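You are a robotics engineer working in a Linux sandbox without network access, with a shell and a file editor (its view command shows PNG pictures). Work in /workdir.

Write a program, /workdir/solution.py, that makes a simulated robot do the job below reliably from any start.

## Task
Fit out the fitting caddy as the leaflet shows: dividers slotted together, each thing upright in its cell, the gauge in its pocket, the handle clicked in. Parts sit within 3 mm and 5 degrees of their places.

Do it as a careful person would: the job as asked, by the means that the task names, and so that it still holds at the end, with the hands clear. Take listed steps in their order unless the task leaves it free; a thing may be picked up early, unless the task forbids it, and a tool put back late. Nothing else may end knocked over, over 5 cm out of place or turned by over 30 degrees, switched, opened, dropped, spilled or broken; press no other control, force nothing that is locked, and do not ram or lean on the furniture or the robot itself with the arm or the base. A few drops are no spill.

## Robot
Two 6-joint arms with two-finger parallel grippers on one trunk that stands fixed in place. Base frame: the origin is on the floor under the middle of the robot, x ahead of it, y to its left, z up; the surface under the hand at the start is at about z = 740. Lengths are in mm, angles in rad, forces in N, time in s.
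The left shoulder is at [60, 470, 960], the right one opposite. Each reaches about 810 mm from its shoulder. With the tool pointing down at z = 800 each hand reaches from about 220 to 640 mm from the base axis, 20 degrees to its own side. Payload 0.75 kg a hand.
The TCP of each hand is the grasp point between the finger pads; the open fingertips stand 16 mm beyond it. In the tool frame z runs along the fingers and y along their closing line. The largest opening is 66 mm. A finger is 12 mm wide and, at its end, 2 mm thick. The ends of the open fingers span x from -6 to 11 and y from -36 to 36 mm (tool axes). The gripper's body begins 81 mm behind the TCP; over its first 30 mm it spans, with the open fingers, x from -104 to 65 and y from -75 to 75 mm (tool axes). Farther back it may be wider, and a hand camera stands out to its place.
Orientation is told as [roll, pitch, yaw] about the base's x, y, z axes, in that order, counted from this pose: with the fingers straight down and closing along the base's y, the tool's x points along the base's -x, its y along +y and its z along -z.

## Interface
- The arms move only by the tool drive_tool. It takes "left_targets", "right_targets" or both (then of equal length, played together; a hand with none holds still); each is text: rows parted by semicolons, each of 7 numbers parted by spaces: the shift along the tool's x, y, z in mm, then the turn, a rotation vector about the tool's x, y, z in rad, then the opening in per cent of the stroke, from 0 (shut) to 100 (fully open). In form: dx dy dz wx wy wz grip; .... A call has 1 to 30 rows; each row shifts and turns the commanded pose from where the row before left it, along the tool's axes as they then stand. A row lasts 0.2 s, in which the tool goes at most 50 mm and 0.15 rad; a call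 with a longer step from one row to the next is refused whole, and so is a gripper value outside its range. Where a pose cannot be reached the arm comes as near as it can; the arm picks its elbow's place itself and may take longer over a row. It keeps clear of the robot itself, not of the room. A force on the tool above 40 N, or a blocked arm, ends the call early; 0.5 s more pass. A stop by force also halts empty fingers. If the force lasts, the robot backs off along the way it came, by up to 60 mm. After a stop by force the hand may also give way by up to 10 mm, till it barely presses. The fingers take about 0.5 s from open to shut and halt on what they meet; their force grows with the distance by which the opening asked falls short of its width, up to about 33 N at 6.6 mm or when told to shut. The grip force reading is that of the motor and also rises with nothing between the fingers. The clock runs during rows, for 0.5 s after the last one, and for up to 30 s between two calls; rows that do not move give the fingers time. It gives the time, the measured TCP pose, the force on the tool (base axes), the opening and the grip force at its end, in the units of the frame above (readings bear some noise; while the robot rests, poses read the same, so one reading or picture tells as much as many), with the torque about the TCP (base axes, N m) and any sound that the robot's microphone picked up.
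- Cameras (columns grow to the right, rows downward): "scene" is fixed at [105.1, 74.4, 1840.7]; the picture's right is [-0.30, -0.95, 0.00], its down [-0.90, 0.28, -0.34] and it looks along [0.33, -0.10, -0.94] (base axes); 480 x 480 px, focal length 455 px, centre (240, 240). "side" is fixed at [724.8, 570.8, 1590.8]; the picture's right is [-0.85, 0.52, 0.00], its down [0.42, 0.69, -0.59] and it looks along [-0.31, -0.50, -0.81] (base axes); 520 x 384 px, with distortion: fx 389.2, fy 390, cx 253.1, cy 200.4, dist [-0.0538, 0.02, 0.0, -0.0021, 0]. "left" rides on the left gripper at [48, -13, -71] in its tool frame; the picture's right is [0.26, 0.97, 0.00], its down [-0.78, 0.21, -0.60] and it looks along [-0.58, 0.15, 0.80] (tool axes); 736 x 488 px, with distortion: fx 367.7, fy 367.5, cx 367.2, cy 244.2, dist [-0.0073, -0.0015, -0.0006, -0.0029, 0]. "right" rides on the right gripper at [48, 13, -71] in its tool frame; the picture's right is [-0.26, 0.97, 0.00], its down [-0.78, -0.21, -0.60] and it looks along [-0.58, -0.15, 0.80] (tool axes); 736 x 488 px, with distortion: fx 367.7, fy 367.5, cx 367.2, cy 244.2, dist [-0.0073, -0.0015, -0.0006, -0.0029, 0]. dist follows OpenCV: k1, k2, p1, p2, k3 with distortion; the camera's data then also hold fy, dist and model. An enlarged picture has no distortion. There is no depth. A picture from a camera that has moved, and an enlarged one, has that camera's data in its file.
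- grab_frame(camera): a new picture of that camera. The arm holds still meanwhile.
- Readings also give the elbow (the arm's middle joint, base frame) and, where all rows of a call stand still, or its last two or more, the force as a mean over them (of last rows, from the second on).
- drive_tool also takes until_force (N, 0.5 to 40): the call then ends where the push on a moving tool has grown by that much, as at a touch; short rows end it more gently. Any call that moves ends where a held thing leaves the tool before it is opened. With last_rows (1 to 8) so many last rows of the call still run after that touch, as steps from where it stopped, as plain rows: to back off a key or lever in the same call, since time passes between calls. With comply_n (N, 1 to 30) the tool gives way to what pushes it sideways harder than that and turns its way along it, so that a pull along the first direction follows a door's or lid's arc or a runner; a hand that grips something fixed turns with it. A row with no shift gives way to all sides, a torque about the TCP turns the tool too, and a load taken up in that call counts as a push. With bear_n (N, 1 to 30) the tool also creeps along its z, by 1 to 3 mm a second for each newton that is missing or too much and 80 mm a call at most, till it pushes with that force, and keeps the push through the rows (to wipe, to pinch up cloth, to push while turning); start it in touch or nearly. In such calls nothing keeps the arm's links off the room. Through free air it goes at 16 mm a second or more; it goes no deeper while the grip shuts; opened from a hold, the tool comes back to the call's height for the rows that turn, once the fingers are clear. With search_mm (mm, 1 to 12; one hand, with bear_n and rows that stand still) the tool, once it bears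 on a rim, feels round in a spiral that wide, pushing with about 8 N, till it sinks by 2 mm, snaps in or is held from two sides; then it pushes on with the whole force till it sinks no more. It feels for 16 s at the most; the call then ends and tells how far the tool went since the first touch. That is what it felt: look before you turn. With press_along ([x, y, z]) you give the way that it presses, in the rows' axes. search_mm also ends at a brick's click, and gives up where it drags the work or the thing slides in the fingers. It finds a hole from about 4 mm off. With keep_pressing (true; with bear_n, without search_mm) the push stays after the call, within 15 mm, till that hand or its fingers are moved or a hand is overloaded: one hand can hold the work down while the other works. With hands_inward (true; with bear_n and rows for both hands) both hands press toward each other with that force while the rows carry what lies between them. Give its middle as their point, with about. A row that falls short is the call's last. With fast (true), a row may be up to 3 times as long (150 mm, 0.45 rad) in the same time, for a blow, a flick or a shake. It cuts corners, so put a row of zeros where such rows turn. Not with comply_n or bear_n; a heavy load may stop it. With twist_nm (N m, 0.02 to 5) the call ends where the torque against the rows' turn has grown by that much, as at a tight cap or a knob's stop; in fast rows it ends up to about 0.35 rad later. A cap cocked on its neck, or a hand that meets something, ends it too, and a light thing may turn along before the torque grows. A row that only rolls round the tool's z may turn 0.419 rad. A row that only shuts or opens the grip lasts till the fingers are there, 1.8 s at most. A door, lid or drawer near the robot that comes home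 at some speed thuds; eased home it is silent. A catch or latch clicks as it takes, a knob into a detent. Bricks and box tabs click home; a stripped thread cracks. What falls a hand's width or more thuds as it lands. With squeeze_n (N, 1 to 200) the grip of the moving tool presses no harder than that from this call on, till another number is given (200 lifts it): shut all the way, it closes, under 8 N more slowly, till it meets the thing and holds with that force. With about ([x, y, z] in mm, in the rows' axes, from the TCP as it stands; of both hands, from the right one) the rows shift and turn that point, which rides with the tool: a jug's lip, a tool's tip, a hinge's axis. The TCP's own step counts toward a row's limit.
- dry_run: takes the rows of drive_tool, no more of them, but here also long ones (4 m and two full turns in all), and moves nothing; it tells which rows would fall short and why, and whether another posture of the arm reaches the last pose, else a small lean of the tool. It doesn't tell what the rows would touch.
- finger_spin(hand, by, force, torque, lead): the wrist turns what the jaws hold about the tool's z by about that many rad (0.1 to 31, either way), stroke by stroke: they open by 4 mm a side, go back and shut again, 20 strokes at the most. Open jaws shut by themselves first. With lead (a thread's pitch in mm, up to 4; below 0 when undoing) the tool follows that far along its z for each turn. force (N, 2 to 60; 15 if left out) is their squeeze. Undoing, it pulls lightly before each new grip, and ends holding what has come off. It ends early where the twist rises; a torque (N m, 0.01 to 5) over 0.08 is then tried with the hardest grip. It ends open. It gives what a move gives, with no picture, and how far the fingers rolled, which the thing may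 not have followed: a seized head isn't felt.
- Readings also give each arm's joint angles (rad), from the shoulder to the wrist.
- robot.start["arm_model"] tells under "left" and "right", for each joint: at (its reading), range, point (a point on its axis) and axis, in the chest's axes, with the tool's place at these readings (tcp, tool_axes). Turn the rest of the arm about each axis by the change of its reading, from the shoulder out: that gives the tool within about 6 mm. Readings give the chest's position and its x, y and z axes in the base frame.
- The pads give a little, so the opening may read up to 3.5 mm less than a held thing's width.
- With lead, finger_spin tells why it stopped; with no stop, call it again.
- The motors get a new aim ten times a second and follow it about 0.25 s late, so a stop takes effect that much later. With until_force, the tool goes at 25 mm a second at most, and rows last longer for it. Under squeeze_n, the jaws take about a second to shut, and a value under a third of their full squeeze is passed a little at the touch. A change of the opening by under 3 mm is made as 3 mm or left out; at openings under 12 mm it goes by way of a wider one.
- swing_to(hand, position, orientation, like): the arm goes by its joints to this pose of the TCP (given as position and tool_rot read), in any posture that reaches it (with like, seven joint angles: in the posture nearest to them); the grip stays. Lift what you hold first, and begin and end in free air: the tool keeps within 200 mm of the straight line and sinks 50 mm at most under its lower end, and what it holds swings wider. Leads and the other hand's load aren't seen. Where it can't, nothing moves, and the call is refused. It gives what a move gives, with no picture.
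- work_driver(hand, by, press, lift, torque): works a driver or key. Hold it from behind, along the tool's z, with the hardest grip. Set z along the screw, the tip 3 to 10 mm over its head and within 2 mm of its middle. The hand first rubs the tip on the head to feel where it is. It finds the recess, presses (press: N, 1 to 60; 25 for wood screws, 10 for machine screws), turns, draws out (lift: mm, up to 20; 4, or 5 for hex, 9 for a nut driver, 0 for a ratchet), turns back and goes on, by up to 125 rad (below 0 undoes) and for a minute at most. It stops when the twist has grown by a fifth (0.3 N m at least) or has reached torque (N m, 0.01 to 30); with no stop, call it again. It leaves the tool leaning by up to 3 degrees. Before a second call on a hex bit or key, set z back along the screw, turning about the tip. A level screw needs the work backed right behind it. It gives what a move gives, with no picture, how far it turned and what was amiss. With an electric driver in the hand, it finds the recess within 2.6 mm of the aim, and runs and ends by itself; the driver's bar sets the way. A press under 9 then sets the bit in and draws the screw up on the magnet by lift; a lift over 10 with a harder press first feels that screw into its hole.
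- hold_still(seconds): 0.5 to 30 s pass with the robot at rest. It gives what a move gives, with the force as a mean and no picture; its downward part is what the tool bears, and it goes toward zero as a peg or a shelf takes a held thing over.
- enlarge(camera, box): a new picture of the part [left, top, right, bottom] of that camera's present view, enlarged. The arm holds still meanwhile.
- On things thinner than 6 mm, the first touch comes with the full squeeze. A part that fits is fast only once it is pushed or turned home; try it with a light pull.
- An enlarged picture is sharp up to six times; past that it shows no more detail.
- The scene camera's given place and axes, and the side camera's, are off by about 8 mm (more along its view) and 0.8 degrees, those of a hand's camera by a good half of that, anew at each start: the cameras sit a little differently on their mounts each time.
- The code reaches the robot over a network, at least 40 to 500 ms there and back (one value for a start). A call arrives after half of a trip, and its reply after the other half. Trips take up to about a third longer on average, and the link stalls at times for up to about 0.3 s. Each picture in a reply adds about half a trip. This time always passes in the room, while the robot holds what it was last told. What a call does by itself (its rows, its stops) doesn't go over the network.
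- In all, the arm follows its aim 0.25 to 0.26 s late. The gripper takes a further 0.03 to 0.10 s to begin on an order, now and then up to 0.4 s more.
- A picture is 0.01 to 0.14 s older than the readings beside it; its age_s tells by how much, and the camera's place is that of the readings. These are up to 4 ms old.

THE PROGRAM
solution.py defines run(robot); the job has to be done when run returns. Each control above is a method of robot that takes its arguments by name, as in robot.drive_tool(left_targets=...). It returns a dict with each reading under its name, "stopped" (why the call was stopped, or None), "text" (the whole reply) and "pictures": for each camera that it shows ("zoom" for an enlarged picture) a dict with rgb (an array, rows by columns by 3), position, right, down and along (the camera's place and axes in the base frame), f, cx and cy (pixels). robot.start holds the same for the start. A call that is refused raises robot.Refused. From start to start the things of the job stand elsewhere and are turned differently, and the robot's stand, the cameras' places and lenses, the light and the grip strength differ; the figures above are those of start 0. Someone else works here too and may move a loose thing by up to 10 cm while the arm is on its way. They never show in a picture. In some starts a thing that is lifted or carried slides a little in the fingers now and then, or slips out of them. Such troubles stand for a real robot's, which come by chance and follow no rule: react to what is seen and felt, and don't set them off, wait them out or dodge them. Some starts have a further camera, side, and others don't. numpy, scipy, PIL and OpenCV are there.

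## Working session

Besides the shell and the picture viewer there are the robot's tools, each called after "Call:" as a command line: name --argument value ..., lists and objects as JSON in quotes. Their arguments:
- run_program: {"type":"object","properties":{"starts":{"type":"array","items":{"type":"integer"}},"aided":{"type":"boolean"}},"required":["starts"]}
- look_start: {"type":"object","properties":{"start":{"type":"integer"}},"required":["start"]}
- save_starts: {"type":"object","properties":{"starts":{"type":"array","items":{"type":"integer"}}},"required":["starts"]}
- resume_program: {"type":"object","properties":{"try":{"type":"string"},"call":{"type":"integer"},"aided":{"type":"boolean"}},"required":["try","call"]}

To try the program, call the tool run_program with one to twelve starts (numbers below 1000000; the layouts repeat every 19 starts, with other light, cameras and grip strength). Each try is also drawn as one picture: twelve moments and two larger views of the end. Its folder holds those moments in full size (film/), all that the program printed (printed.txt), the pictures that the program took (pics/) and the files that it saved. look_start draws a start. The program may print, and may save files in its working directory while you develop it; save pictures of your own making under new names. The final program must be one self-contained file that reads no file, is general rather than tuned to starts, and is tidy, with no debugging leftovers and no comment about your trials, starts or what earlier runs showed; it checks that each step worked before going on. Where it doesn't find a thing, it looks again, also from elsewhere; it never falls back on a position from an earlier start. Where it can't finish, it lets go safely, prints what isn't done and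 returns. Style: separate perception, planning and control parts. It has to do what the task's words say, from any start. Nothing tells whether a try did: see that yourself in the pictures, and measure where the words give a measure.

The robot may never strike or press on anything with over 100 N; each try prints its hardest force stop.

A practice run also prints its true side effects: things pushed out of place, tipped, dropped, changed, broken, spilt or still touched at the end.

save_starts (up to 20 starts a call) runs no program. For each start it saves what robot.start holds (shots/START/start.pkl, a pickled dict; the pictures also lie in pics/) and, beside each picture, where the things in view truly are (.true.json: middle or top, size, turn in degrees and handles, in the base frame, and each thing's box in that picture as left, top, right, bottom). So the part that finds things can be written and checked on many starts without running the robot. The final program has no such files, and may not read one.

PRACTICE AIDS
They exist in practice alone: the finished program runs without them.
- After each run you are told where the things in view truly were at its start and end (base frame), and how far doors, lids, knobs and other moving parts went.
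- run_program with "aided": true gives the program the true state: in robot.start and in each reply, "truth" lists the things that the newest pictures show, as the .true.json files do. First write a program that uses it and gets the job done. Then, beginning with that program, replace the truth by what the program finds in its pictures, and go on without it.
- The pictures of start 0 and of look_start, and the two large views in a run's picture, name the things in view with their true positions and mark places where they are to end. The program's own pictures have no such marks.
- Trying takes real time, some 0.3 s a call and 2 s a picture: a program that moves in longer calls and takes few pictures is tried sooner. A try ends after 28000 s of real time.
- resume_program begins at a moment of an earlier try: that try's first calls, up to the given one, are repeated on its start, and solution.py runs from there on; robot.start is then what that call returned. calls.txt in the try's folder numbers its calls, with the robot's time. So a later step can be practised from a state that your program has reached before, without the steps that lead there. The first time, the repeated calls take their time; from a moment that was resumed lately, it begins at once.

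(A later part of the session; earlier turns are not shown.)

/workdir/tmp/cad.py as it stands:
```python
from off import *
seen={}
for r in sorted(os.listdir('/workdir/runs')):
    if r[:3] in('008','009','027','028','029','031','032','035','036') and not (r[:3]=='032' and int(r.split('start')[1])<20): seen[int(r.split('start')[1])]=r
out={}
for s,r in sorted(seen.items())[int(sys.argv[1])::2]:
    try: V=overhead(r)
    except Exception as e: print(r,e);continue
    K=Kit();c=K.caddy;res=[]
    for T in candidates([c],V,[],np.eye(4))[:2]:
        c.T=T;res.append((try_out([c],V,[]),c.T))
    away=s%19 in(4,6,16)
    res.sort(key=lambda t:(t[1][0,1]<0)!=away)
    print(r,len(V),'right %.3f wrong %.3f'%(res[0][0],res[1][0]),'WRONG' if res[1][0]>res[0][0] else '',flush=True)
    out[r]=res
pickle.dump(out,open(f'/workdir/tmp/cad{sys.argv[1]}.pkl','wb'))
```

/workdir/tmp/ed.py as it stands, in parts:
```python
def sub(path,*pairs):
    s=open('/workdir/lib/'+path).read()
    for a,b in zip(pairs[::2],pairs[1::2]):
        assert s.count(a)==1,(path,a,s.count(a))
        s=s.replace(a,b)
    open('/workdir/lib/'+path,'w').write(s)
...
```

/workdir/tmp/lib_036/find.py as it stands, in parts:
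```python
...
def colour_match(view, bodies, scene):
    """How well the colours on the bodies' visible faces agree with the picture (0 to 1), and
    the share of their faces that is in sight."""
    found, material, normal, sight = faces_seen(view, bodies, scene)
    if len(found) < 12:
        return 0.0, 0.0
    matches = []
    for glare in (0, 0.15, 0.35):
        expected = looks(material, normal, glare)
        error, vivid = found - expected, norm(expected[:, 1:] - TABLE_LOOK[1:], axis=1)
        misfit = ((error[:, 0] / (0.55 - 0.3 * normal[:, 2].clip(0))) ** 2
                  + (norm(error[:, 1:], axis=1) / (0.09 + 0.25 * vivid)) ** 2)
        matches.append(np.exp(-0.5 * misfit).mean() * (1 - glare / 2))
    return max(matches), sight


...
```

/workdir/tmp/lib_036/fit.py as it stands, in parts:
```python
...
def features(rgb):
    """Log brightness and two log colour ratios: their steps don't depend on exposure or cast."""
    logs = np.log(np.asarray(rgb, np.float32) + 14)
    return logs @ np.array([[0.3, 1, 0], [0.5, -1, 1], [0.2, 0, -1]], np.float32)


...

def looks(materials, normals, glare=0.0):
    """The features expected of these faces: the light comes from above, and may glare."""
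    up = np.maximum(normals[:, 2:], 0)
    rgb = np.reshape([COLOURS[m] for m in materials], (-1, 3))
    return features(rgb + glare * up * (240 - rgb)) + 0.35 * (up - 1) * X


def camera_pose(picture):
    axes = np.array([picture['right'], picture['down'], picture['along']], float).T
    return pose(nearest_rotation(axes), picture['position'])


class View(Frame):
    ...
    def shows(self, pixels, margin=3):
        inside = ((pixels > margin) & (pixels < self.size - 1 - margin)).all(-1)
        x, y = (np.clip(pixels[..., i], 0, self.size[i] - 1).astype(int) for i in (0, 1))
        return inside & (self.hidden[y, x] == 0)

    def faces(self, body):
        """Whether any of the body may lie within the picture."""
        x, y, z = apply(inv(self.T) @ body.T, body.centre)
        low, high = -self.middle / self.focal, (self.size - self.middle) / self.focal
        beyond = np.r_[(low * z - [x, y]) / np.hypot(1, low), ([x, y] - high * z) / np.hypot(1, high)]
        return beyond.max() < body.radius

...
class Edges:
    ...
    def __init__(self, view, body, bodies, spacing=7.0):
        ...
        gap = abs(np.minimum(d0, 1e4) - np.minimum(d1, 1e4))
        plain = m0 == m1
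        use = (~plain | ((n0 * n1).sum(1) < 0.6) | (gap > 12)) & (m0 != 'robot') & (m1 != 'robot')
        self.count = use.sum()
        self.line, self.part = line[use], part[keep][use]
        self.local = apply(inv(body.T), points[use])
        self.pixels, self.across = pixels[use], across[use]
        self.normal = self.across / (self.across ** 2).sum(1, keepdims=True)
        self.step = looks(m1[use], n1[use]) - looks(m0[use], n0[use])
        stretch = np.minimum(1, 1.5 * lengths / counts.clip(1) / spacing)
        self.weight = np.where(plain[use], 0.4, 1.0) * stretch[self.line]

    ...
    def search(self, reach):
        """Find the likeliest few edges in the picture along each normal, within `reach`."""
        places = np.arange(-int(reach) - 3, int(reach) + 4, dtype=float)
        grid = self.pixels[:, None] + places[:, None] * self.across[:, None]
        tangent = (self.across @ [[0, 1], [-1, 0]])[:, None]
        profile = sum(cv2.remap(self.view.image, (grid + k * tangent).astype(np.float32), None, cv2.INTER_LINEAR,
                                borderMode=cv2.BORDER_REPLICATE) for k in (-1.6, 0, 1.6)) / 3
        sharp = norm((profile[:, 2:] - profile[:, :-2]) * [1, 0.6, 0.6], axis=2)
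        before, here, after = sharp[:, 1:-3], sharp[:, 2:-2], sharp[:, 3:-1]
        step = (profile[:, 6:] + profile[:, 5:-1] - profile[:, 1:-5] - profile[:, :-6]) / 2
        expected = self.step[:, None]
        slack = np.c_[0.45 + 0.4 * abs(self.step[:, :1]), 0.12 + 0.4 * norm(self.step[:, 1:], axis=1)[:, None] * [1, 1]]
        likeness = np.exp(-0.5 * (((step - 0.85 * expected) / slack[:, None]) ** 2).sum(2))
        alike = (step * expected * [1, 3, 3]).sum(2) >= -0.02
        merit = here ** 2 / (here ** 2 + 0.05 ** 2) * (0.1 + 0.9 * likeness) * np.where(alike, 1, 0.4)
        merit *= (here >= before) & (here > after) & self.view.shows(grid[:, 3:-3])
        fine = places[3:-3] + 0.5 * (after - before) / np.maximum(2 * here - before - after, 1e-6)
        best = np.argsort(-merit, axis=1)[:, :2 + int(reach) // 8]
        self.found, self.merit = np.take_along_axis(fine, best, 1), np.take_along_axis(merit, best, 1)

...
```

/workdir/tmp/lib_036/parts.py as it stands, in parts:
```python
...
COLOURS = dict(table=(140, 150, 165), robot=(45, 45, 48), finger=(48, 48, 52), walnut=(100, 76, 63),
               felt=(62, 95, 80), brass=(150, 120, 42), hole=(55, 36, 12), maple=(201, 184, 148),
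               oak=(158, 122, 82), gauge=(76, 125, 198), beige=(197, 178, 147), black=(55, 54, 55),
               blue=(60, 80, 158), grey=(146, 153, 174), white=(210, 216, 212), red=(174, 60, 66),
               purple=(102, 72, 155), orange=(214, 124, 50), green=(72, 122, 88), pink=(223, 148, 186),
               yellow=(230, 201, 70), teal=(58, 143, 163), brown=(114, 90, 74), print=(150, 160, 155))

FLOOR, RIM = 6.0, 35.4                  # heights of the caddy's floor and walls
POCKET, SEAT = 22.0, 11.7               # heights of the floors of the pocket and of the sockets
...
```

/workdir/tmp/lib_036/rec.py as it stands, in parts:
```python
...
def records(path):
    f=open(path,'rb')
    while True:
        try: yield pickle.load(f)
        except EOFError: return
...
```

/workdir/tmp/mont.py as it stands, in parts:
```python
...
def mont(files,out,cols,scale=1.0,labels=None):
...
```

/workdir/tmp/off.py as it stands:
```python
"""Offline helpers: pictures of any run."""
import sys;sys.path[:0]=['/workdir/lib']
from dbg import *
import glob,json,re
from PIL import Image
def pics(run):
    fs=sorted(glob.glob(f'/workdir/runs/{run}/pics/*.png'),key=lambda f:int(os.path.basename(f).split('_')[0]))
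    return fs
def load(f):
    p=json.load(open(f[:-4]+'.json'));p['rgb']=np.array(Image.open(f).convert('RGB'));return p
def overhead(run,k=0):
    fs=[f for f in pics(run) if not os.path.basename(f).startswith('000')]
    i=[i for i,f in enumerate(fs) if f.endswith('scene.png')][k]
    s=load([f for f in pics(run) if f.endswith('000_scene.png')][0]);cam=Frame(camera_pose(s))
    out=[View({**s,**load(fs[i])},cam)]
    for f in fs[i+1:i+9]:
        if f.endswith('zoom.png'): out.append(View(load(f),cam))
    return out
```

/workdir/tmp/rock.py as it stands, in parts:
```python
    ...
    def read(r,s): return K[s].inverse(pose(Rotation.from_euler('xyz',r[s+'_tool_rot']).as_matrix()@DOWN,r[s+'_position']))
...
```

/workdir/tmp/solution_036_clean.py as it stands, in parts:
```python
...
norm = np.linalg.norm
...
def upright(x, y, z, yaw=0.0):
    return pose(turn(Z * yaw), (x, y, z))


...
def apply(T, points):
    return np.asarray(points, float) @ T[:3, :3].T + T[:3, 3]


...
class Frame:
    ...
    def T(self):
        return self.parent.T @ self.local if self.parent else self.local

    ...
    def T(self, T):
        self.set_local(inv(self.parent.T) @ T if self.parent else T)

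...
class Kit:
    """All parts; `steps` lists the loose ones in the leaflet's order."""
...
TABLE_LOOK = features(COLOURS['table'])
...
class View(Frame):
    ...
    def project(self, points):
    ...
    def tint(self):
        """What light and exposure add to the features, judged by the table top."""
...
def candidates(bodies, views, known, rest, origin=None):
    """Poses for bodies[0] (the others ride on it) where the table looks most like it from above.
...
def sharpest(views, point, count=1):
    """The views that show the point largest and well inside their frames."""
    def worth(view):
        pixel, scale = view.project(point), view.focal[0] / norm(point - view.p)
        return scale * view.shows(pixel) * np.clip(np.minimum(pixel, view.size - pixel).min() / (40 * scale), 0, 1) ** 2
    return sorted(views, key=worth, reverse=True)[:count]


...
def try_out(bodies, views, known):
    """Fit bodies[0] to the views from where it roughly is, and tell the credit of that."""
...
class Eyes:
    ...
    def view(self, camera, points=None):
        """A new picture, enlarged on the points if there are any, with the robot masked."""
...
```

View /workdir/tmp/a.png

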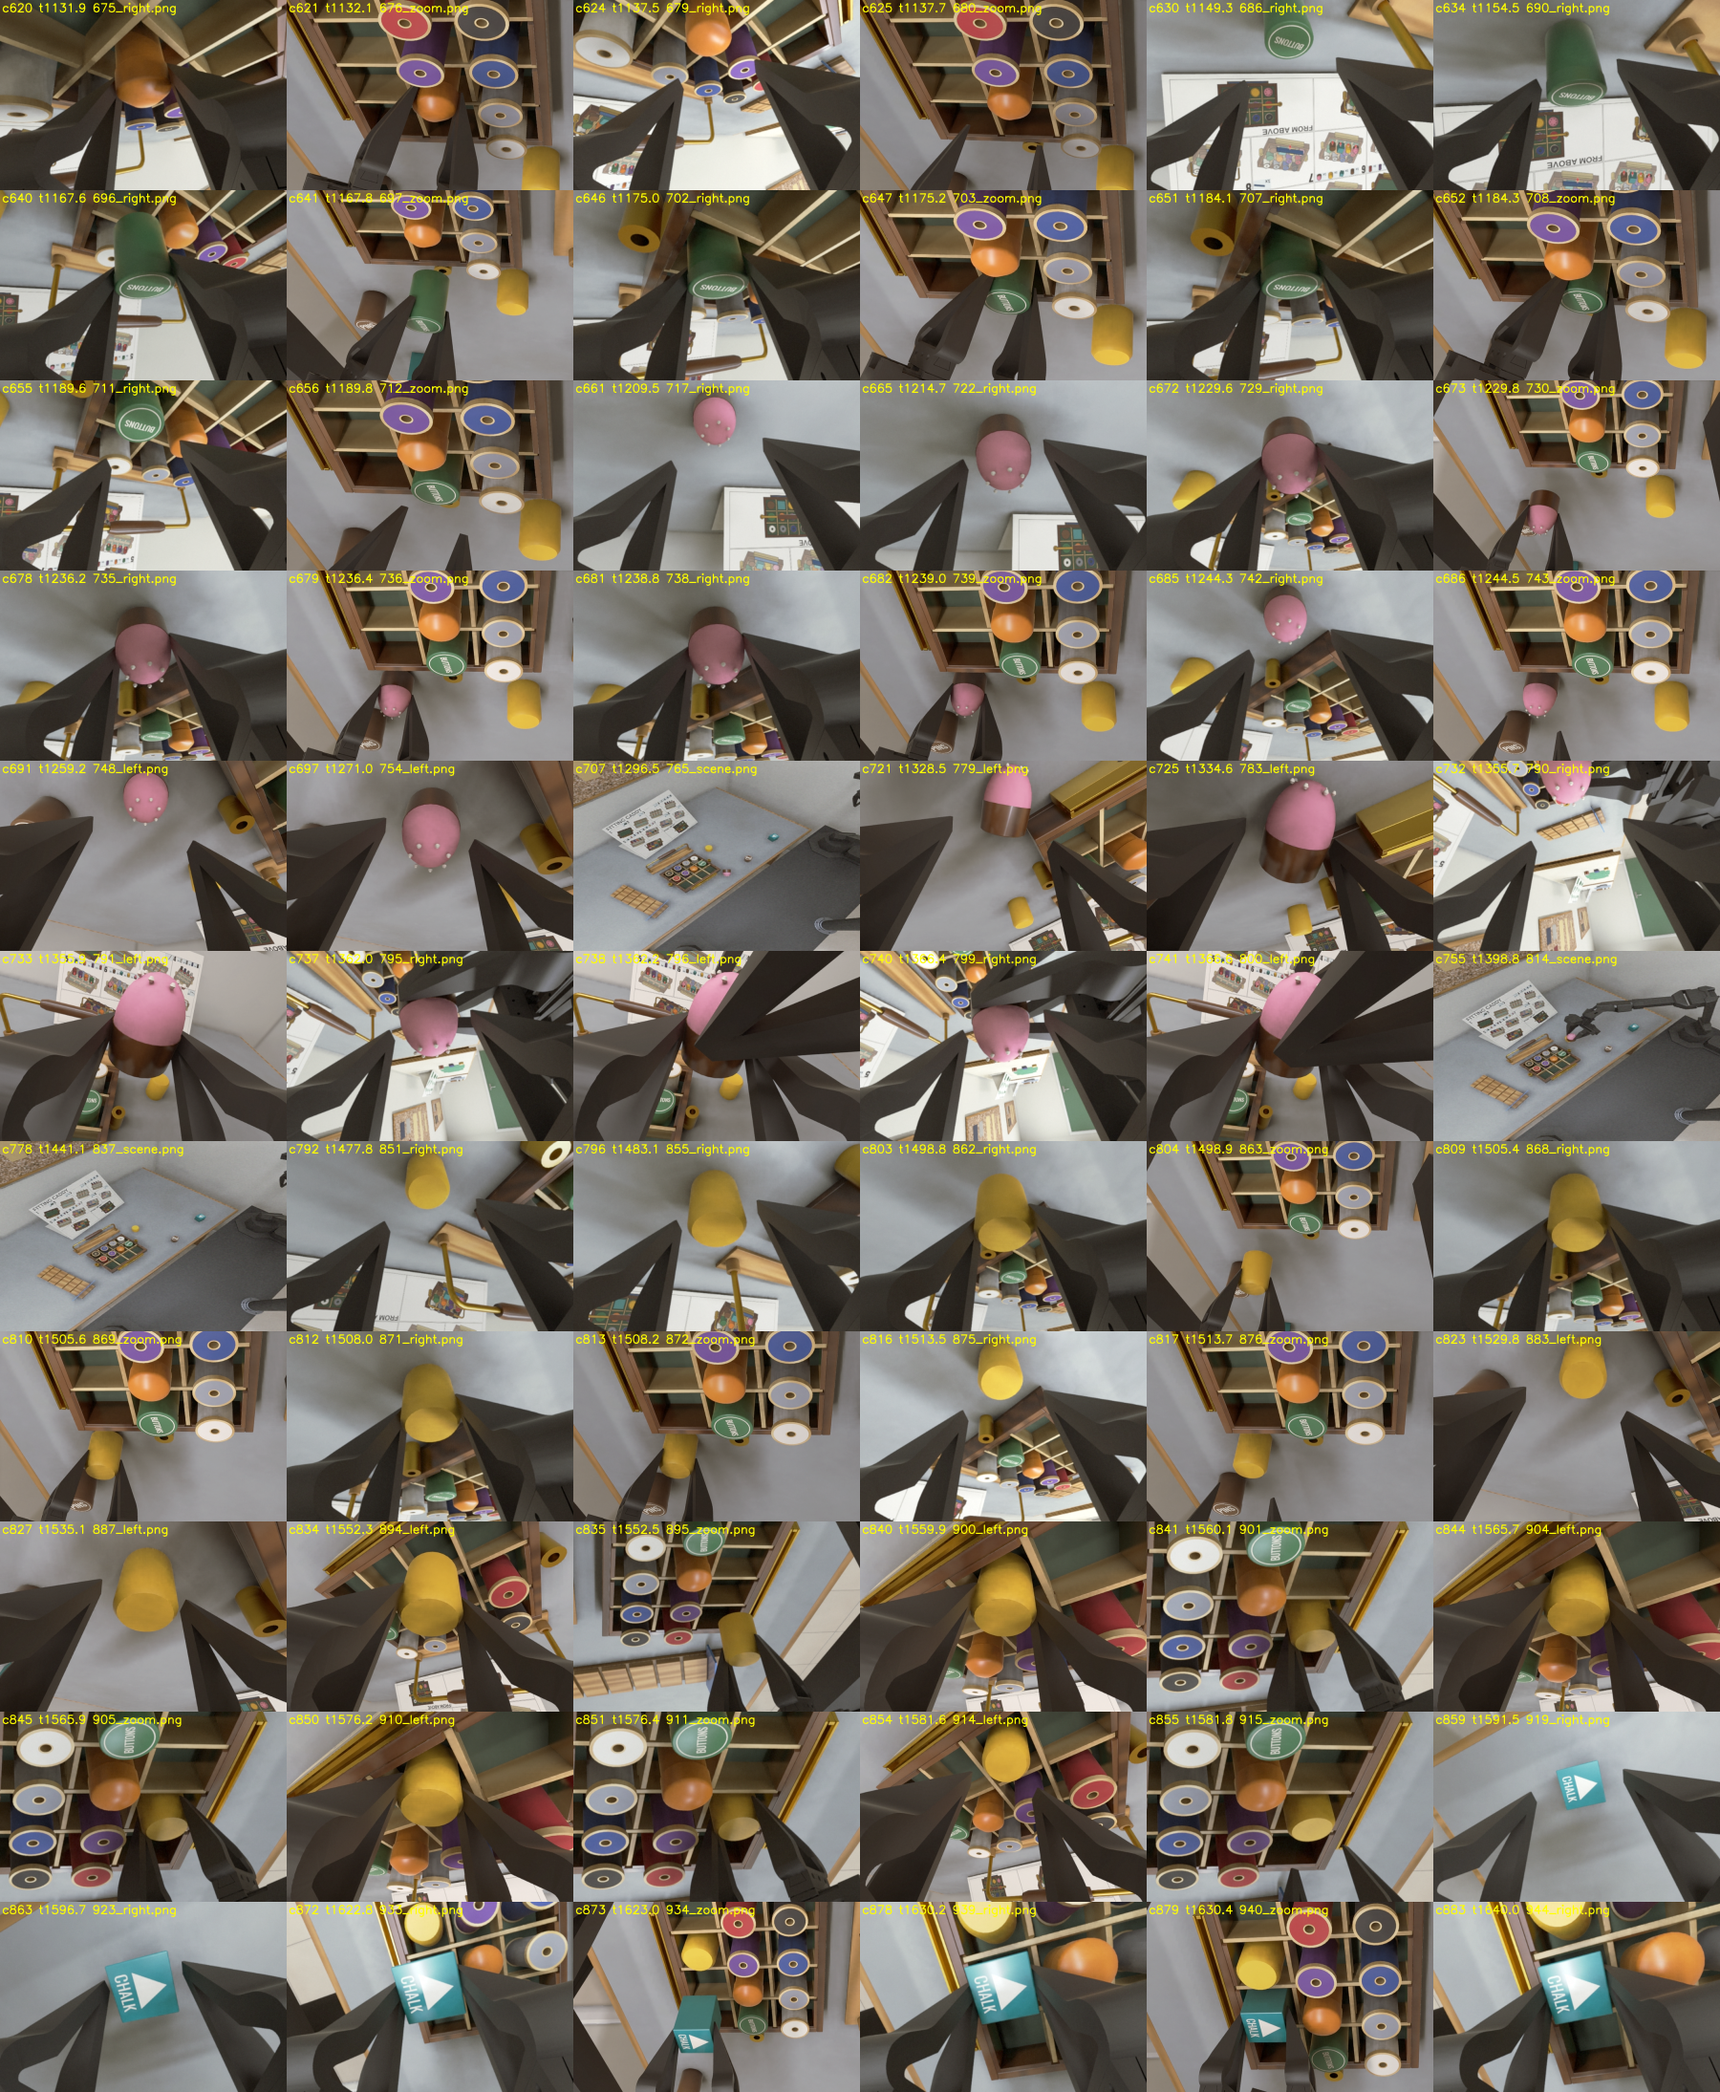

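```bash
cd /workdir/tmp; python - <<'E'
from off import *
d='/workdir/runs/036_start85/'
fs=[f for f in pics('036_start85') if 814<=int(os.path.basename(f).split('_')[0])<=846]
print([os.path.basename(f) for f in fs])
ims=[cv2.resize(cv2.imread(d+'film/06_1366s.png'),(480,480))]+[cv2.imread(f) for f in fs[:18]]
mont(ims,'a.png',5,0.75)
E
sed -n 740,778p ../runs/036_start85/calls.txt | grep -v enlarge | tr '\n' ';'; cat ../lib/drop.py; cat mock.py mock2.py
```

```text
['814_scene.png', '815_zoom.png', '816_zoom.png', '817_zoom.png', '818_zoom.png', '819_zoom.png', '820_zoom.png', '821_zoom.png', '822_zoom.png', '837_scene.png', '838_zoom.png', '839_zoom.png', '840_zoom.png', '841_zoom.png', '842_zoom.png', '843_zoom.png', '844_zoom.png', '845_zoom.png']
740 1366.4 s grab_frame;741 1366.6 s grab_frame;742 1369.8 s drive_tool;743 1371.3 s drive_tool;744 1374.1 s drive_tool;745 1376.6 s drive_tool;746 1378.3 s drive_tool;747 1380.1 s drive_tool;748 1382.2 s drive_tool;749 1384.3 s drive_tool;750 1391.0 s drive_tool;751 1392.4 s drive_tool;752 1394.2 s drive_tool;753 1395.1 s swing_to;754 1398.5 s drive_tool;755 1398.8 s grab_frame;764 1403.9 s drive_tool;765 1409.6 s drive_tool;766 1411.8 s drive_tool;767 1413.7 s drive_tool;768 1415.1 s drive_tool;769 1418.0 s drive_tool;770 1421.4 s drive_tool;771 1427.0 s drive_tool;772 1428.1 s drive_tool;773 1431.2 s drive_tool;774 1434.6 s drive_tool;775 1436.7 s drive_tool;776 1437.5 s swing_to;777 1441.0 s drive_tool;778 1441.1 s grab_frame;"""Development only: lets parts fall on purpose, to practise the recovery."""
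from dbg import *
class Drop(Dev):
    LIMIT=2700;TRIES=6
    drops={}
    def take(s,arm,part,grip):
        if part.name not in s.drops: return super().take(arm,part,grip)
        h,roll,to=s.drops.pop(part.name)
        super().take(arm,part,grip)
        T=upright(*to[:2],TABLE+h,to[2]*DEG) if to else shift(0,0,h-HOVER)@part.T
        T=T@pose(turn(X*roll*DEG))
        T=s.planner.nearest_twin(arm,part,T) if to else T
        s.travel(arm,arm.joints_for(T@inv(part.local))) if to else arm.glide(T@inv(part.local))
        print('DROP',part.name,part.p.round(),'c',s.robot.n);arm.set_opening(part.width+8)
        raise Trouble('dropped')
def scenario(robot,plan,path=None):
    n=int(os.getcwd().split('start')[-1])
    if n not in plan: return main(robot)
    def todo(J):
        if not path: J.once(J.survey);print('missing',[p.name for p in J.eyes.missing()])
        by={p.name:p for p in J.kit.steps}
        for name,*d in plan[n]:
            if d: J.drops[name]=d
            try: J.fit([by[name]])
            except (rec.End,Hopeless) as e:
                print('FAILED',name,e)
                if 'watchdog' in str(e) or any(a.held for a in J.arms): return
    main(robot,path,todo,Drop)
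"""planning check with an ideal robot and no pictures"""
import sys,os,pickle,io,contextlib;sys.path[:0]=['/workdir/lib','/workdir/tmp']
from dbg import *
from tr import truth
FOUND={}
for f in __import__('glob').glob('/workdir/tmp/found*.pkl'): FOUND.update(pickle.load(open(f,'rb')))
class Robot(rec.Replay):
    def __init__(s,n): s.start=pickle.load(open(f'/workdir/shots/{n}/start.pkl','rb'));s.n=0
class Mock(Dev):
    def __init__(s,n):
        super().__init__(Robot(n));s.nn=n;s.log=[];J=s
        def put(a,q):
            T=a.kinematics.forward(q);r=J.link.reading;r[a.name+'_position']=T[:3,3];r[a.name+'_tool_rot']=Rotation.from_matrix(T[:3,:3]@DOWN).as_euler('xyz');r[a.name+'_finger_gap']=J.part.breadth(inv(J.part.T)@T) if a.opening<1 else a.opening;a.aim=T;a.aim_known=True;a.refresh()
        for a in s.arms:
            a.swing=lambda q,a=a:put(a,q);a.follow=lambda p,f,a=a:(put(a,p[-1]),J.log.append((a.name,len(p),min(a.kinematics.ease(q) for q in p))));a.drive=lambda c,f=0,a=a:put(a,a.q);a.press=lambda q,f:setattr(J.link,'clicked',True)
    def survey(s):
        F=FOUND[s.nn+19];T=truth(s.nn);P=np.array([t['centre'][:2] for t in T]);K=s.kit
        mine=np.array([F[b.name][:2,3] for b in K.dividers+[K.gauge]+K.things[:9]]);tr=np.array([P[norm(P-m,axis=1).argmin()] for m in mine-np.median([m-P[norm(P-m,axis=1).argmin()] for m in mine[6:]],0)])
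        A=np.linalg.lstsq(np.c_[mine,np.ones(15)],tr,rcond=None)[0]
        for b in K.parts:
            if b.parent is None: M=F[b.name].copy();M[:2,3]=np.r_[M[:2,3],1]@A;b.T=M
        s.eyes.known=list(K.parts);s.planner.table=ConvexHull(np.vstack([corners(p)[:,:2] for p in s.eyes.standing()]))
        for a in s.arms: a.swing(s.parking(a))
    def see(s,arm,part,observer=None,loose=1):
        s.eyes.measured.add(part)
        if loose==2 and arm.held and observer is None: s.out.append('NOVIEW')
    def click_in(s):
        a,g=s.planner.astride(s.kit.handle);s.out.append('P%s%.0f'%(a.name[0],np.degrees(np.arccos(-g[2,2]))));super().click_in()
    def save(s): pass
    def grasp(s,arm,part,grip): s.arm,s.part=arm,part;super().grasp(arm,part,grip)
    def take(s,arm,part,grip):
        way=s.way;s.out.append('%s%s%.0f/%.0f%s'%(arm.name[0],'' if s.direct else '>',np.degrees(np.arccos(-way.grip[2,2]))*np.sign(way.grip[0,2]+1e-6),way.cost,'s'*int(abs(apply(grip,PADS)[2]-part.grip_height)<.1 and part.grip_depths[0]>0)));super().take(arm,part,grip)
    def slide_rack(s,d): s.out.append('RACK%d'%d);super().slide_rack(d)
    def advance(s,p):
      try: super().advance(p)
      except Trouble:
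        s.out.append('[%s]'%sys.exception());p.ride(s.kit.caddy);p.local=p.place
        for a in s.arms: a.held=None;a.opening=66;a.swing(s.parking(a))
if __name__=='__main__':
  for n in eval(sys.argv[1]):
    J=Mock(n);J.out=[];J.survey();t=time.time();J.eyes.glance=lambda:True;J.eyes.inspect=lambda w:(J.out.append('I%d'%len(w)),[])[1];J.inspect=lambda:Job.inspect(J)
    with contextlib.redirect_stdout(io.StringIO()): J.assemble()
    print(n,' '.join(J.out),'rows',sum(l[1] for l in J.log),'ease %.2f'%min(l[2] for l in J.log),'%.0fs'%(time.time()-t),flush=True)
"""lying parts, ideal robot"""
import sys;sys.path[:0]=['/workdir/lib','/workdir/tmp']
from mock import *
rng=np.random.default_rng(1)
for n in eval(sys.argv[1]):
    J=Mock(n);J.out=[];J.survey();J.eyes.glance=lambda:True;K=J.kit;print('== layout',n)
    for k,p in enumerate(K.steps):
        if k in eval(sys.argv[2]):
            J.eyes.forget(p);c=p.p
            if p in K.things: p.T=upright(*c[:2],TABLE,rng.uniform(0,6.3))@p.rests[-1]
            else:
                s=rng.choice([0,np.pi]);p.T=upright(*c[:2],TABLE,yaw_of(p.T)+s)@shift(0,-p.height/2-2,0)@p.rests[-1]
            r=lay(p,[K.rack,K.stand,K.caddy],p.p+1000*Z);J.eyes.known.append(p);J.out=[];t=time.time()
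            print('--',p.name,'rise %.1f'%r,p.p.round(),p.T[:3,2])
            for i in range(4):
                if not J.in_place(p): J.advance(p)
            print('  ',' '.join(J.out),J.in_place(p),'%.0fs'%(time.time()-t),flush=True)
        p.ride(K.caddy);p.local=p.place;J.eyes.measured.add(p)
```

View /workdir/tmp/a.png

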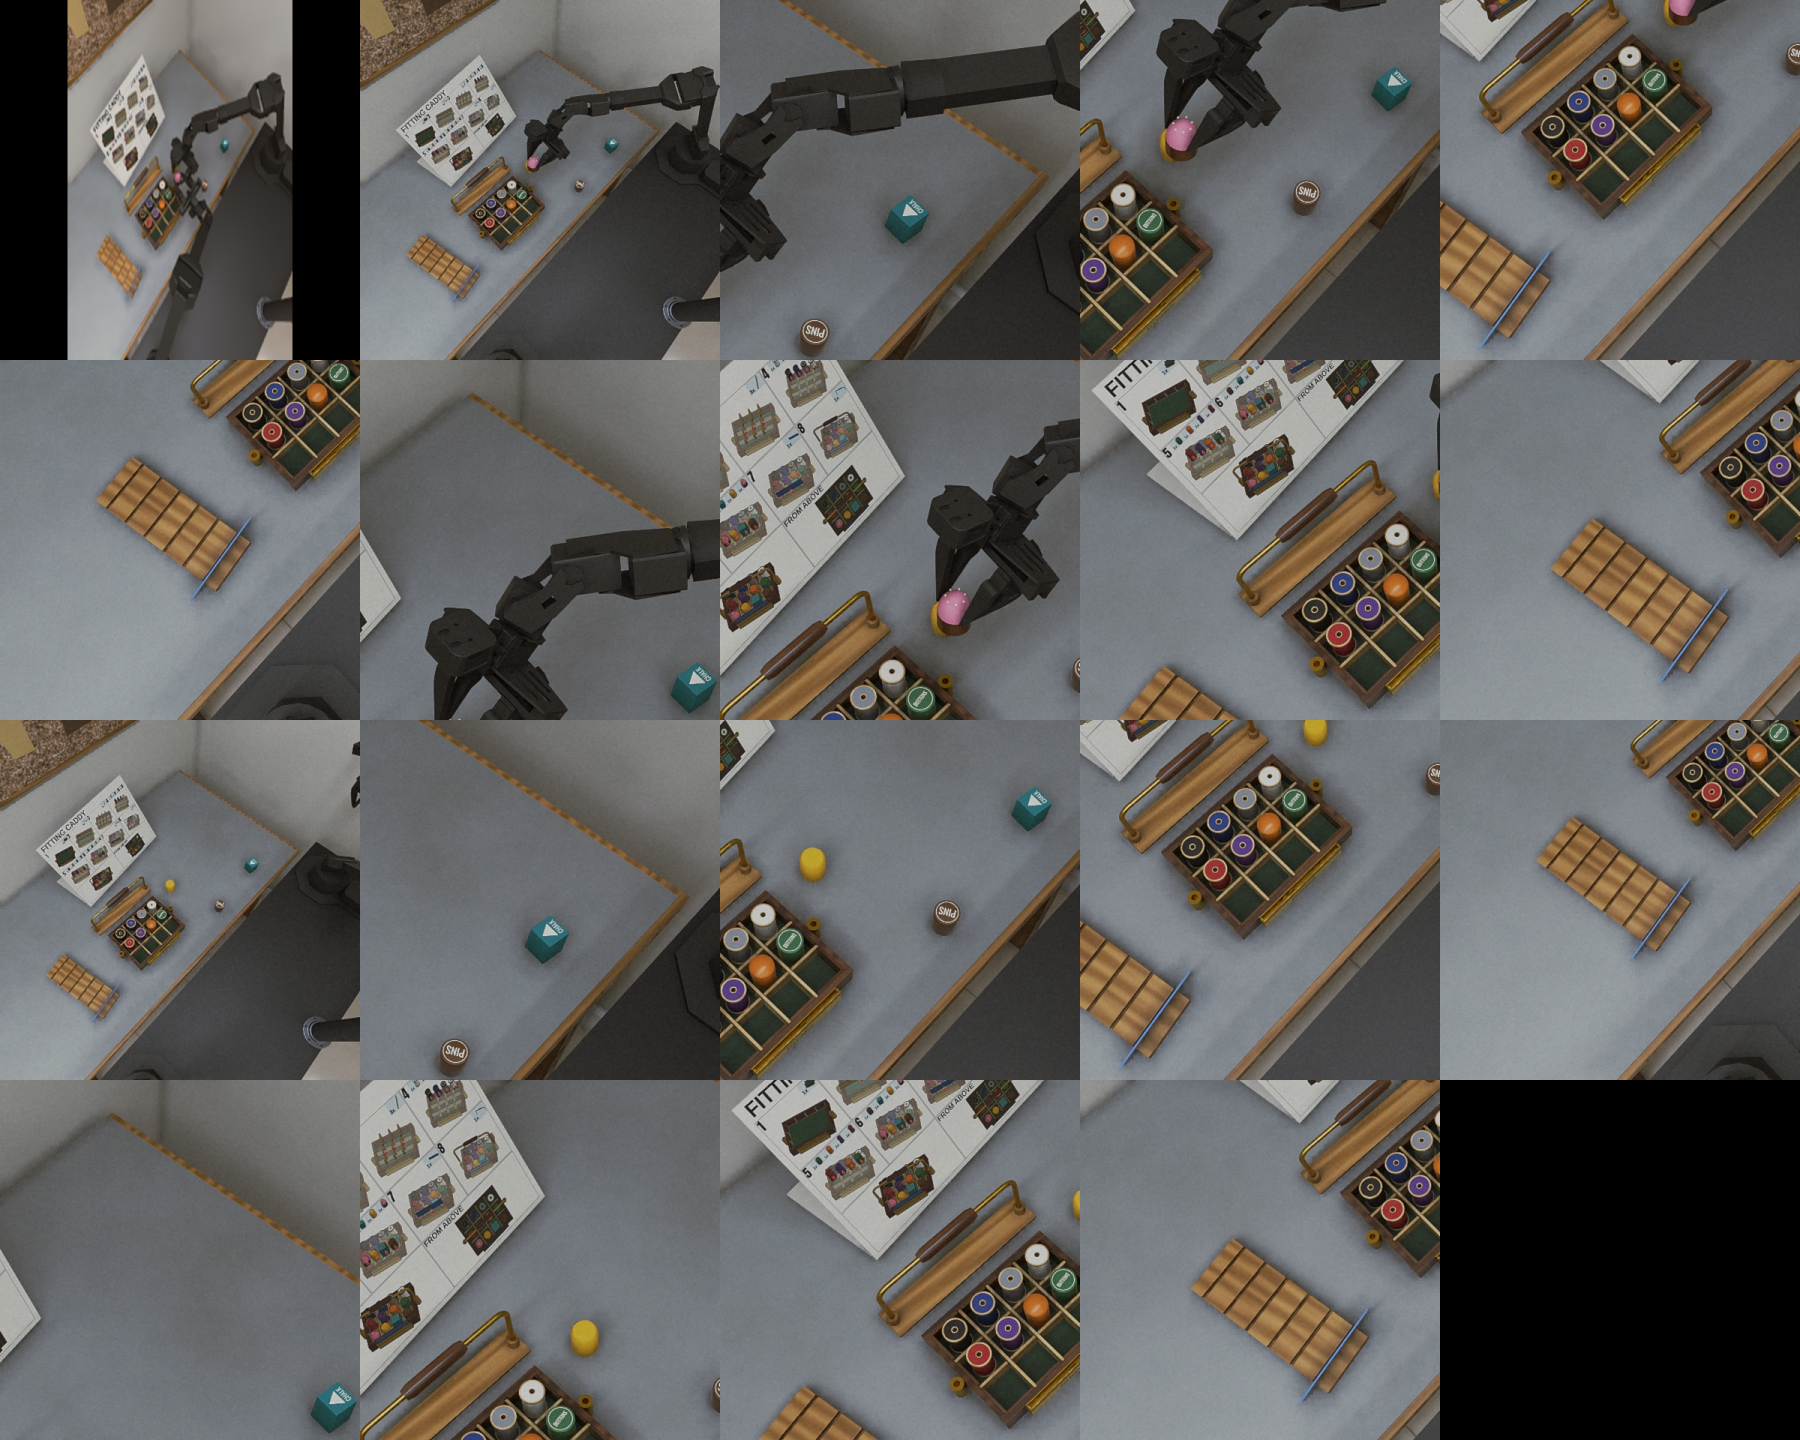

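```bash
cd /workdir/tmp; cat ed.py; cat ly.py | head -40; ls; python - <<'E'
import sys;sys.path[:0]=['/workdir/lib']
import rec,glob,numpy as np
for f in sorted(glob.glob('/workdir/runs/03[125]*/printed.txt')):
    if 'STOP' not in open(f).read(): continue
    last=None
    for n,k,r in rec.records(f.replace('printed.txt','rec.pkl')):
        if isinstance(r,str) or 'left_position' not in r: continue
        if r.get('stopped'):
            o='right' if 'left_targets' in k else 'left'
            print(f.split('/')[3],r['stopped'][:70],o,'moved',np.subtract(r[o+'_position'],last[o+'_position']).round(1))
        last=r
E
```

```text
def sub(path,*pairs):
    s=open('/workdir/lib/'+path).read()
    for a,b in zip(pairs[::2],pairs[1::2]):
        assert s.count(a)==1,(path,a,s.count(a))
        s=s.replace(a,b)
    open('/workdir/lib/'+path,'w').write(s)
def span(path,a,b,new):
    s=open('/workdir/lib/'+path).read();assert s.count(a)==1,(a,s.count(a));i=s.index(a);j=s.index(b,i+1) if b else len(s)
    open('/workdir/lib/'+path,'w').write(s[:i]+new+s[j:])
import sys;sys.path[:0]=['/workdir/lib']
from dbg import *
import find,eyes
os.makedirs('/tmp/w',exist_ok=True);os.chdir('/tmp/w')
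def load(run,state,after):
    """State, and the overhead views that follow call `after`."""
    J=resumed(None,f'{run}/state_{state}.pkl')
    R=list(rec.records(f'/workdir/runs/{run}/rec.pkl'))
    i=next(i for i in range(after,len(R)) if R[i][0]=='grab_frame' and R[i][1]['camera']=='scene' and R[i+1][0]=='enlarge' and R[i+2][0]=='enlarge')
    J.link.reading=[r for n,k,r in R[:i] if not isinstance(r,str) and 'left_position' in r][-1]
    for a in J.arms:
        if a.held: J.eyes.forget(a.held)
        a.held=None;a.refresh()
    V=[]
    for n,k,r in R[i:]:
        if k.get('camera')!='scene' or (V and n=='grab_frame'): break
        v=View(list(rec.unpack(r)['pictures'].values())[0],J.eyes.overhead);v.hide(J.eyes.robot,0.012*v.focal[0]);V.append(v)
    return J,V
__pycache__
a.png
b.png
bundle.pkl
bundle.py
c0.txt
c1.txt
cad.py
cad0.pkl
cad0.py
cad1.pkl
cad2.py
cal.py
cal2.py
cal3.py
calls.py
calset.pkl
calset.py
close.py
col.pkl
col.py
collect.py
colours.py
crop.py
dbg
ds.py
e1.py
e2.py
e3.py
e4.py
ed.py
ends.py
exp_div.py
f0.py
fing.py
fing2.py
founda.pkl
foundb.pkl
foundc.pkl
fric.pkl
fric.py
fric2.py
fric3.py
fric4.py
gaps.py
k0.py
lay.py
lib_0214
lib_022
lib_025
lib_028
lib_029
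lib_031
lib_032
lib_035
lib_036
log.sh
ly.py
ly1.py
m1.txt
m2.txt
mock.py
mock2.py
mont.py
o1
o1.txt
o2.txt
off.py
oor.py
oor2.py
par.json
park.py
raw.py
reach2.py
relook.py
rock.pkl
rock.py
rock2.py
rock3.py
rock4.py
rock5.py
rp.py
rp1.txt
sd.py
seq.py
shape3.py
shapes.py
showlog.py
slides.py
snap.py
solution_029.py
solution_031.py
solution_035.py
solution_036_clean.py
sv.py
t1.py
t2.py
t_cad.py
t_cand.py
t_dbg.py
t_find.py
t_fr2.py
t_fric.py
t_hand.py
t_pl.py
t_pocket.py
tr.py
031_start51 stopped in row 3 (left hand): the held thing left the tool; the comman right moved [0.  0.  0.1]
031_start53 stopped in row 10 (right hand): the held thing left the tool; the comm left moved [ 0.1 -0.4  0.5]
032_start61 stopped in row 11 (right hand): the held thing left the tool; the comm left moved [-0.3 -0.5  0.2]
032_start61 stopped in row 11 (left hand): the held thing left the tool; the comma right moved [0.  0.  0.1]
032_start66 stopped in row 6 (right hand): the held thing left the tool; the comma left moved [-0.4  0.4  0.9]
032_start7 stopped in row 1 (left hand): the force on the tool passed its limit a right moved [0. 0. 0.]
032_start7 stopped in row 1 (left hand): the force on the tool passed its limit a right moved [0. 0. 0.]
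032_start7 stopped in row 1 (left hand): the force on the tool passed its limit a right moved [0. 0. 0.]
032_start7 stopped in row 1 (left hand): the force on the tool passed its limit a right moved [0. 0. 0.]
032_start7 stopped in row 1 (left hand): the force on the tool passed its limit a right moved [0. 0. 0.]
```

```bash
cd /workdir/tmp; cat relook.py; python - <<'E'
from ed import *
sub('parts.py',
"""FLOOR, RIM =""","""GLOSS = dict(walnut=0.3, brass=0.75)    # how nearly white these turn where they mirror the light

FLOOR, RIM =""")
sub('fit.py',
'''def looks(materials, normals, glare=0.0):
    """The features expected of these faces: the light comes from above, and may glare."""
    up = np.maximum(normals[:, 2:], 0)
    rgb = np.reshape([COLOURS[m] for m in materials], (-1, 3))
    return features(rgb + glare * up * (240 - rgb)) + 0.35 * (up - 1) * X
''','''def looks(materials, normals, glare=0.0, sheen=0.0):
    """The features expected of these faces. The light comes from above; it may glare on all of them,
    or put a sheen on the glossy ones."""
    up = np.maximum(normals[:, 2:], 0)
    rgb = np.reshape([COLOURS[m] for m in materials], (-1, 3))
    whiteness = glare + sheen * np.reshape([GLOSS.get(m, 0) for m in materials], (-1, 1))
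    return features(rgb + whiteness * up * (240 - rgb)) + 0.35 * (up - 1) * X
''',
"""        self.step = looks(m1[use], n1[use]) - looks(m0[use], n0[use])
""","""        sheens = (0, 1) if GLOSS.keys() & {*m0[use], *m1[use]} else (0,)
        self.steps = [looks(m1[use], n1[use], 0, sheen) - looks(m0[use], n0[use], 0, sheen) for sheen in sheens]
""",
"""        expected = self.step[:, None]
        slack = np.c_[0.45 + 0.4 * abs(self.step[:, :1]), 0.12 + 0.4 * norm(self.step[:, 1:], axis=1)[:, None] * [1, 1]]
        likeness = np.exp(-0.5 * (((step - 0.85 * expected) / slack[:, None]) ** 2).sum(2))
        alike = (step * expected * [1, 3, 3]).sum(2) >= -0.02
        merit = here ** 2 / (here ** 2 + 0.05 ** 2) * (0.1 + 0.9 * likeness) * np.where(alike, 1, 0.4)
        merit *= (here >= before) & (here > after) & self.view.shows(grid[:, 3:-3])
""","""        peaks = (here >= before) & (here > after) & self.view.shows(grid[:, 3:-3])
        strength = peaks * here ** 2 / (here ** 2 + 0.05 ** 2)
        merit = max((strength * likeness(step, expected[:, None]) for expected in self.steps),
                    key=lambda merit: merit.max(1).sum())
""",
"""def camera_pose(picture):""",'''def likeness(found, expected):
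    """How like the expected steps in the features (0 to 1) the found ones are."""
    hue = norm(expected[..., 1:], axis=-1, keepdims=True)
    slack = np.concatenate([0.45 + 0.4 * abs(expected[..., :1]), 0.12 + 0.4 * hue * [1, 1]], -1)
    closeness = np.exp(-0.5 * (((found - 0.85 * expected) / slack) ** 2).sum(-1))
    return (0.1 + 0.9 * closeness) * np.where((found * expected) @ [1, 3, 3] >= -0.02, 1, 0.4)


def camera_pose(picture):''')
sub('find.py',
"""    for glare in (0, 0.15, 0.35):
        expected = looks(material, normal, glare)
""","""    for glare, sheen in ((0, 0), (0, 1), (0.15, 0), (0.35, 0)):
        expected = looks(material, normal, glare, sheen)
""")
E
grep -n '\.step\b' ../lib/*.py; export OMP_NUM_THREADS=1; (python cad.py 0 > d0.txt 2>&1 &) ; time python cad.py 1 > d1.txt 2>&1; sleep 3; paste <(cat c0.txt c1.txt) <(cat d0.txt d1.txt) | awk '{print $1,$4,$6,"->",$(NF-2),$NF}' | sort -k2 | head -32
```

```text
"""rerun recorded looks offline: RUN "filter(st)" [cols]"""
import sys,os;sys.path[:0]=['/workdir/lib','/workdir/tmp']
from dbg import *
def snaps(d): return rec.records(f'/workdir/runs/{d}/looks.pkl')
def setup(st):
    st=dict(st,start=os.path.abspath(st['start']));J=resumed(None,st);pics=list(rec.unpack(st['pics'])['pictures'].values())
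    J.link.picture=lambda *a:pics.pop(0);J.grip=st['grip'];J.k=st['k']
    by={b.name:b for b in J.kit.parts+J.arms};a,p,o,l=st['args'];return J,by[a],by[p],by.get(o),l
def relook(st,show=True):
    J,a,p,o,l=setup(st);ok='';t=time.process_time();J.shot=lambda tag:'#%d %s'%(st['k'],tag)
    try: Job.see(J,a,p,o,l)
    except Trouble: ok='FAIL '
    if show: J.debug(ok+st['tag']+' %.1fs'%(time.process_time()-t),a,p)
    return J
if __name__=='__main__':
    ims=[]
    for st in snaps(sys.argv[1]):
        k,name,tag=st['k'],st['args'][1],st['tag']
        if eval(sys.argv[2]):
            J=relook(st);f=J.eyes.fit;im=np.hstack([cv2.resize(draw(f,v),(736,488)) for v in f.views]);ims.append(np.pad(im,[[0,0],[0,1472-im.shape[1]],[0,0]]))
    cv2.imwrite('/workdir/tmp/a.png',np.vstack(ims[-4:]))
036_start81 0.340 0.324 -> 0.390 0.284
036_start83 0.343 0.330 -> 0.464 0.411
036_start78 0.351 0.299 -> 0.445 0.388
029_start40 0.368 0.322 -> 0.421 0.341
036_start84 0.368 0.353 -> 0.432 0.404
036_start76 0.371 0.339 -> 0.458 0.411
036_start82 0.375 0.380 -> wrong WRONG
031_start54 0.377 0.342 -> 0.452 0.449
008_start28 0.378 0.363 -> 0.468 0.410
031_start65 0.381 0.287 -> 0.439 0.410
029_start56 0.382 0.353 -> 0.486 0.432
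035_start73 0.386 0.325 -> wrong WRONG
029_start63 0.395 0.319 -> 0.450 0.394
009_start31 0.396 0.329 -> 0.473 0.412
035_start74 0.402 0.326 -> 0.491 0.419
036_start80 0.403 0.366 -> 0.452 0.424
032_start61 0.404 0.357 -> wrong WRONG
031_start38 0.406 0.363 -> 0.487 0.429
008_start25 0.413 0.324 -> 0.461 0.440
009_start35 0.416 0.358 -> 0.425 0.397
031_start50 0.427 0.387 -> 0.508 0.451
009_start37 0.464 0.423 -> 0.526 0.468
008_start20 0.465 0.406 -> 0.460 0.436
031_start47 0.467 0.434 -> 0.465 0.434
009_start29 0.478 0.409 -> 0.478 0.407
031_start48 0.496 0.410 -> 0.496 0.410
028_start58 0.501 0.420 -> 0.501 0.429
008_start24 0.511 0.434 -> 0.511 0.434
028_start44 0.517 0.417 -> 0.516 0.416
029_start45 0.518 0.451 -> 0.523 0.451
035_start69 0.526 0.450 -> 0.503 0.467
009_start36 0.530 0.443 -> 0.530 0.443
real	0m33.164s
user	0m32.500s
sys	0m0.358s
```

```bash
cd /workdir/tmp; cp lib_036/{parts,fit,find}.py ../lib/; diff -rq lib_036 ../lib | grep -v pycache; cat > cad3.py <<'E'
from off import *
out={**pickle.load(open('cad0.pkl','rb')),**pickle.load(open('cad1.pkl','rb'))}
R=[]
for r in sorted(out)[int(sys.argv[1])::2]:
    V=overhead(r);K=Kit();c=K.caddy;T=out[r][0][1];y=[]
    strip=np.array(list(itertools.product(np.arange(-75,76,3),np.arange(-97,-89,1),[RIM-1])))
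    for M in (T,T@upright(0,0,0,np.pi)):
        P=apply(M,strip);v=sharpest(V,P.mean(0))[0];u=v.project(P);u=u[v.shows(u)].round().astype(int)
        f=v.image[u[:,1],u[:,0]]-v.tint()-TABLE_LOOK;y.append(f[:,2].mean())
    c.T=np.eye(4);false=[]
    for M in candidates([c],V,[],np.eye(4))[2:]:
        c.T=M;s=try_out([c],V,[])
        if norm(c.p-T[:3,3])>15: false.append(s)
    print(r,'%.2f %.2f false %.2f'%(*y,max(false,default=0)),flush=True)
E
export OMP_NUM_THREADS=1; (python cad3.py 0 > d0.txt 2>&1 &) ; time python cad3.py 1 > d1.txt 2>&1; sleep 3; cat d0.txt d1.txt | sort -k2 -n | head -5;cat d0.txt d1.txt | sort -k3 -n | tail -5; cat d0.txt d1.txt | sort -k5 -n | tail -4; cat d?.txt | wc -l
```

```text
008_start20 0.39 -0.02 false 0.13
029_start63 0.55 -0.05 false 0.13
036_start82 0.56 -0.03 false 0.13
031_start54 0.57 -0.03 false 0.13
036_start80 0.57 -0.02 false 0.13
031_start50 1.06 0.20 false 0.17
008_start28 0.66 0.21 false 0.16
009_start37 0.79 0.21 false 0.14
029_start56 0.72 0.22 false 0.16
031_start38 0.91 0.23 false 0.16
036_start79 0.80 -0.05 false 0.20
035_start57 1.07 -0.02 false 0.21
035_start68 1.04 0.04 false 0.21
009_start32 1.01 0.01 false 0.23
66
real	0m40.329s
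user	0m39.700s
sys	0m0.325s
```

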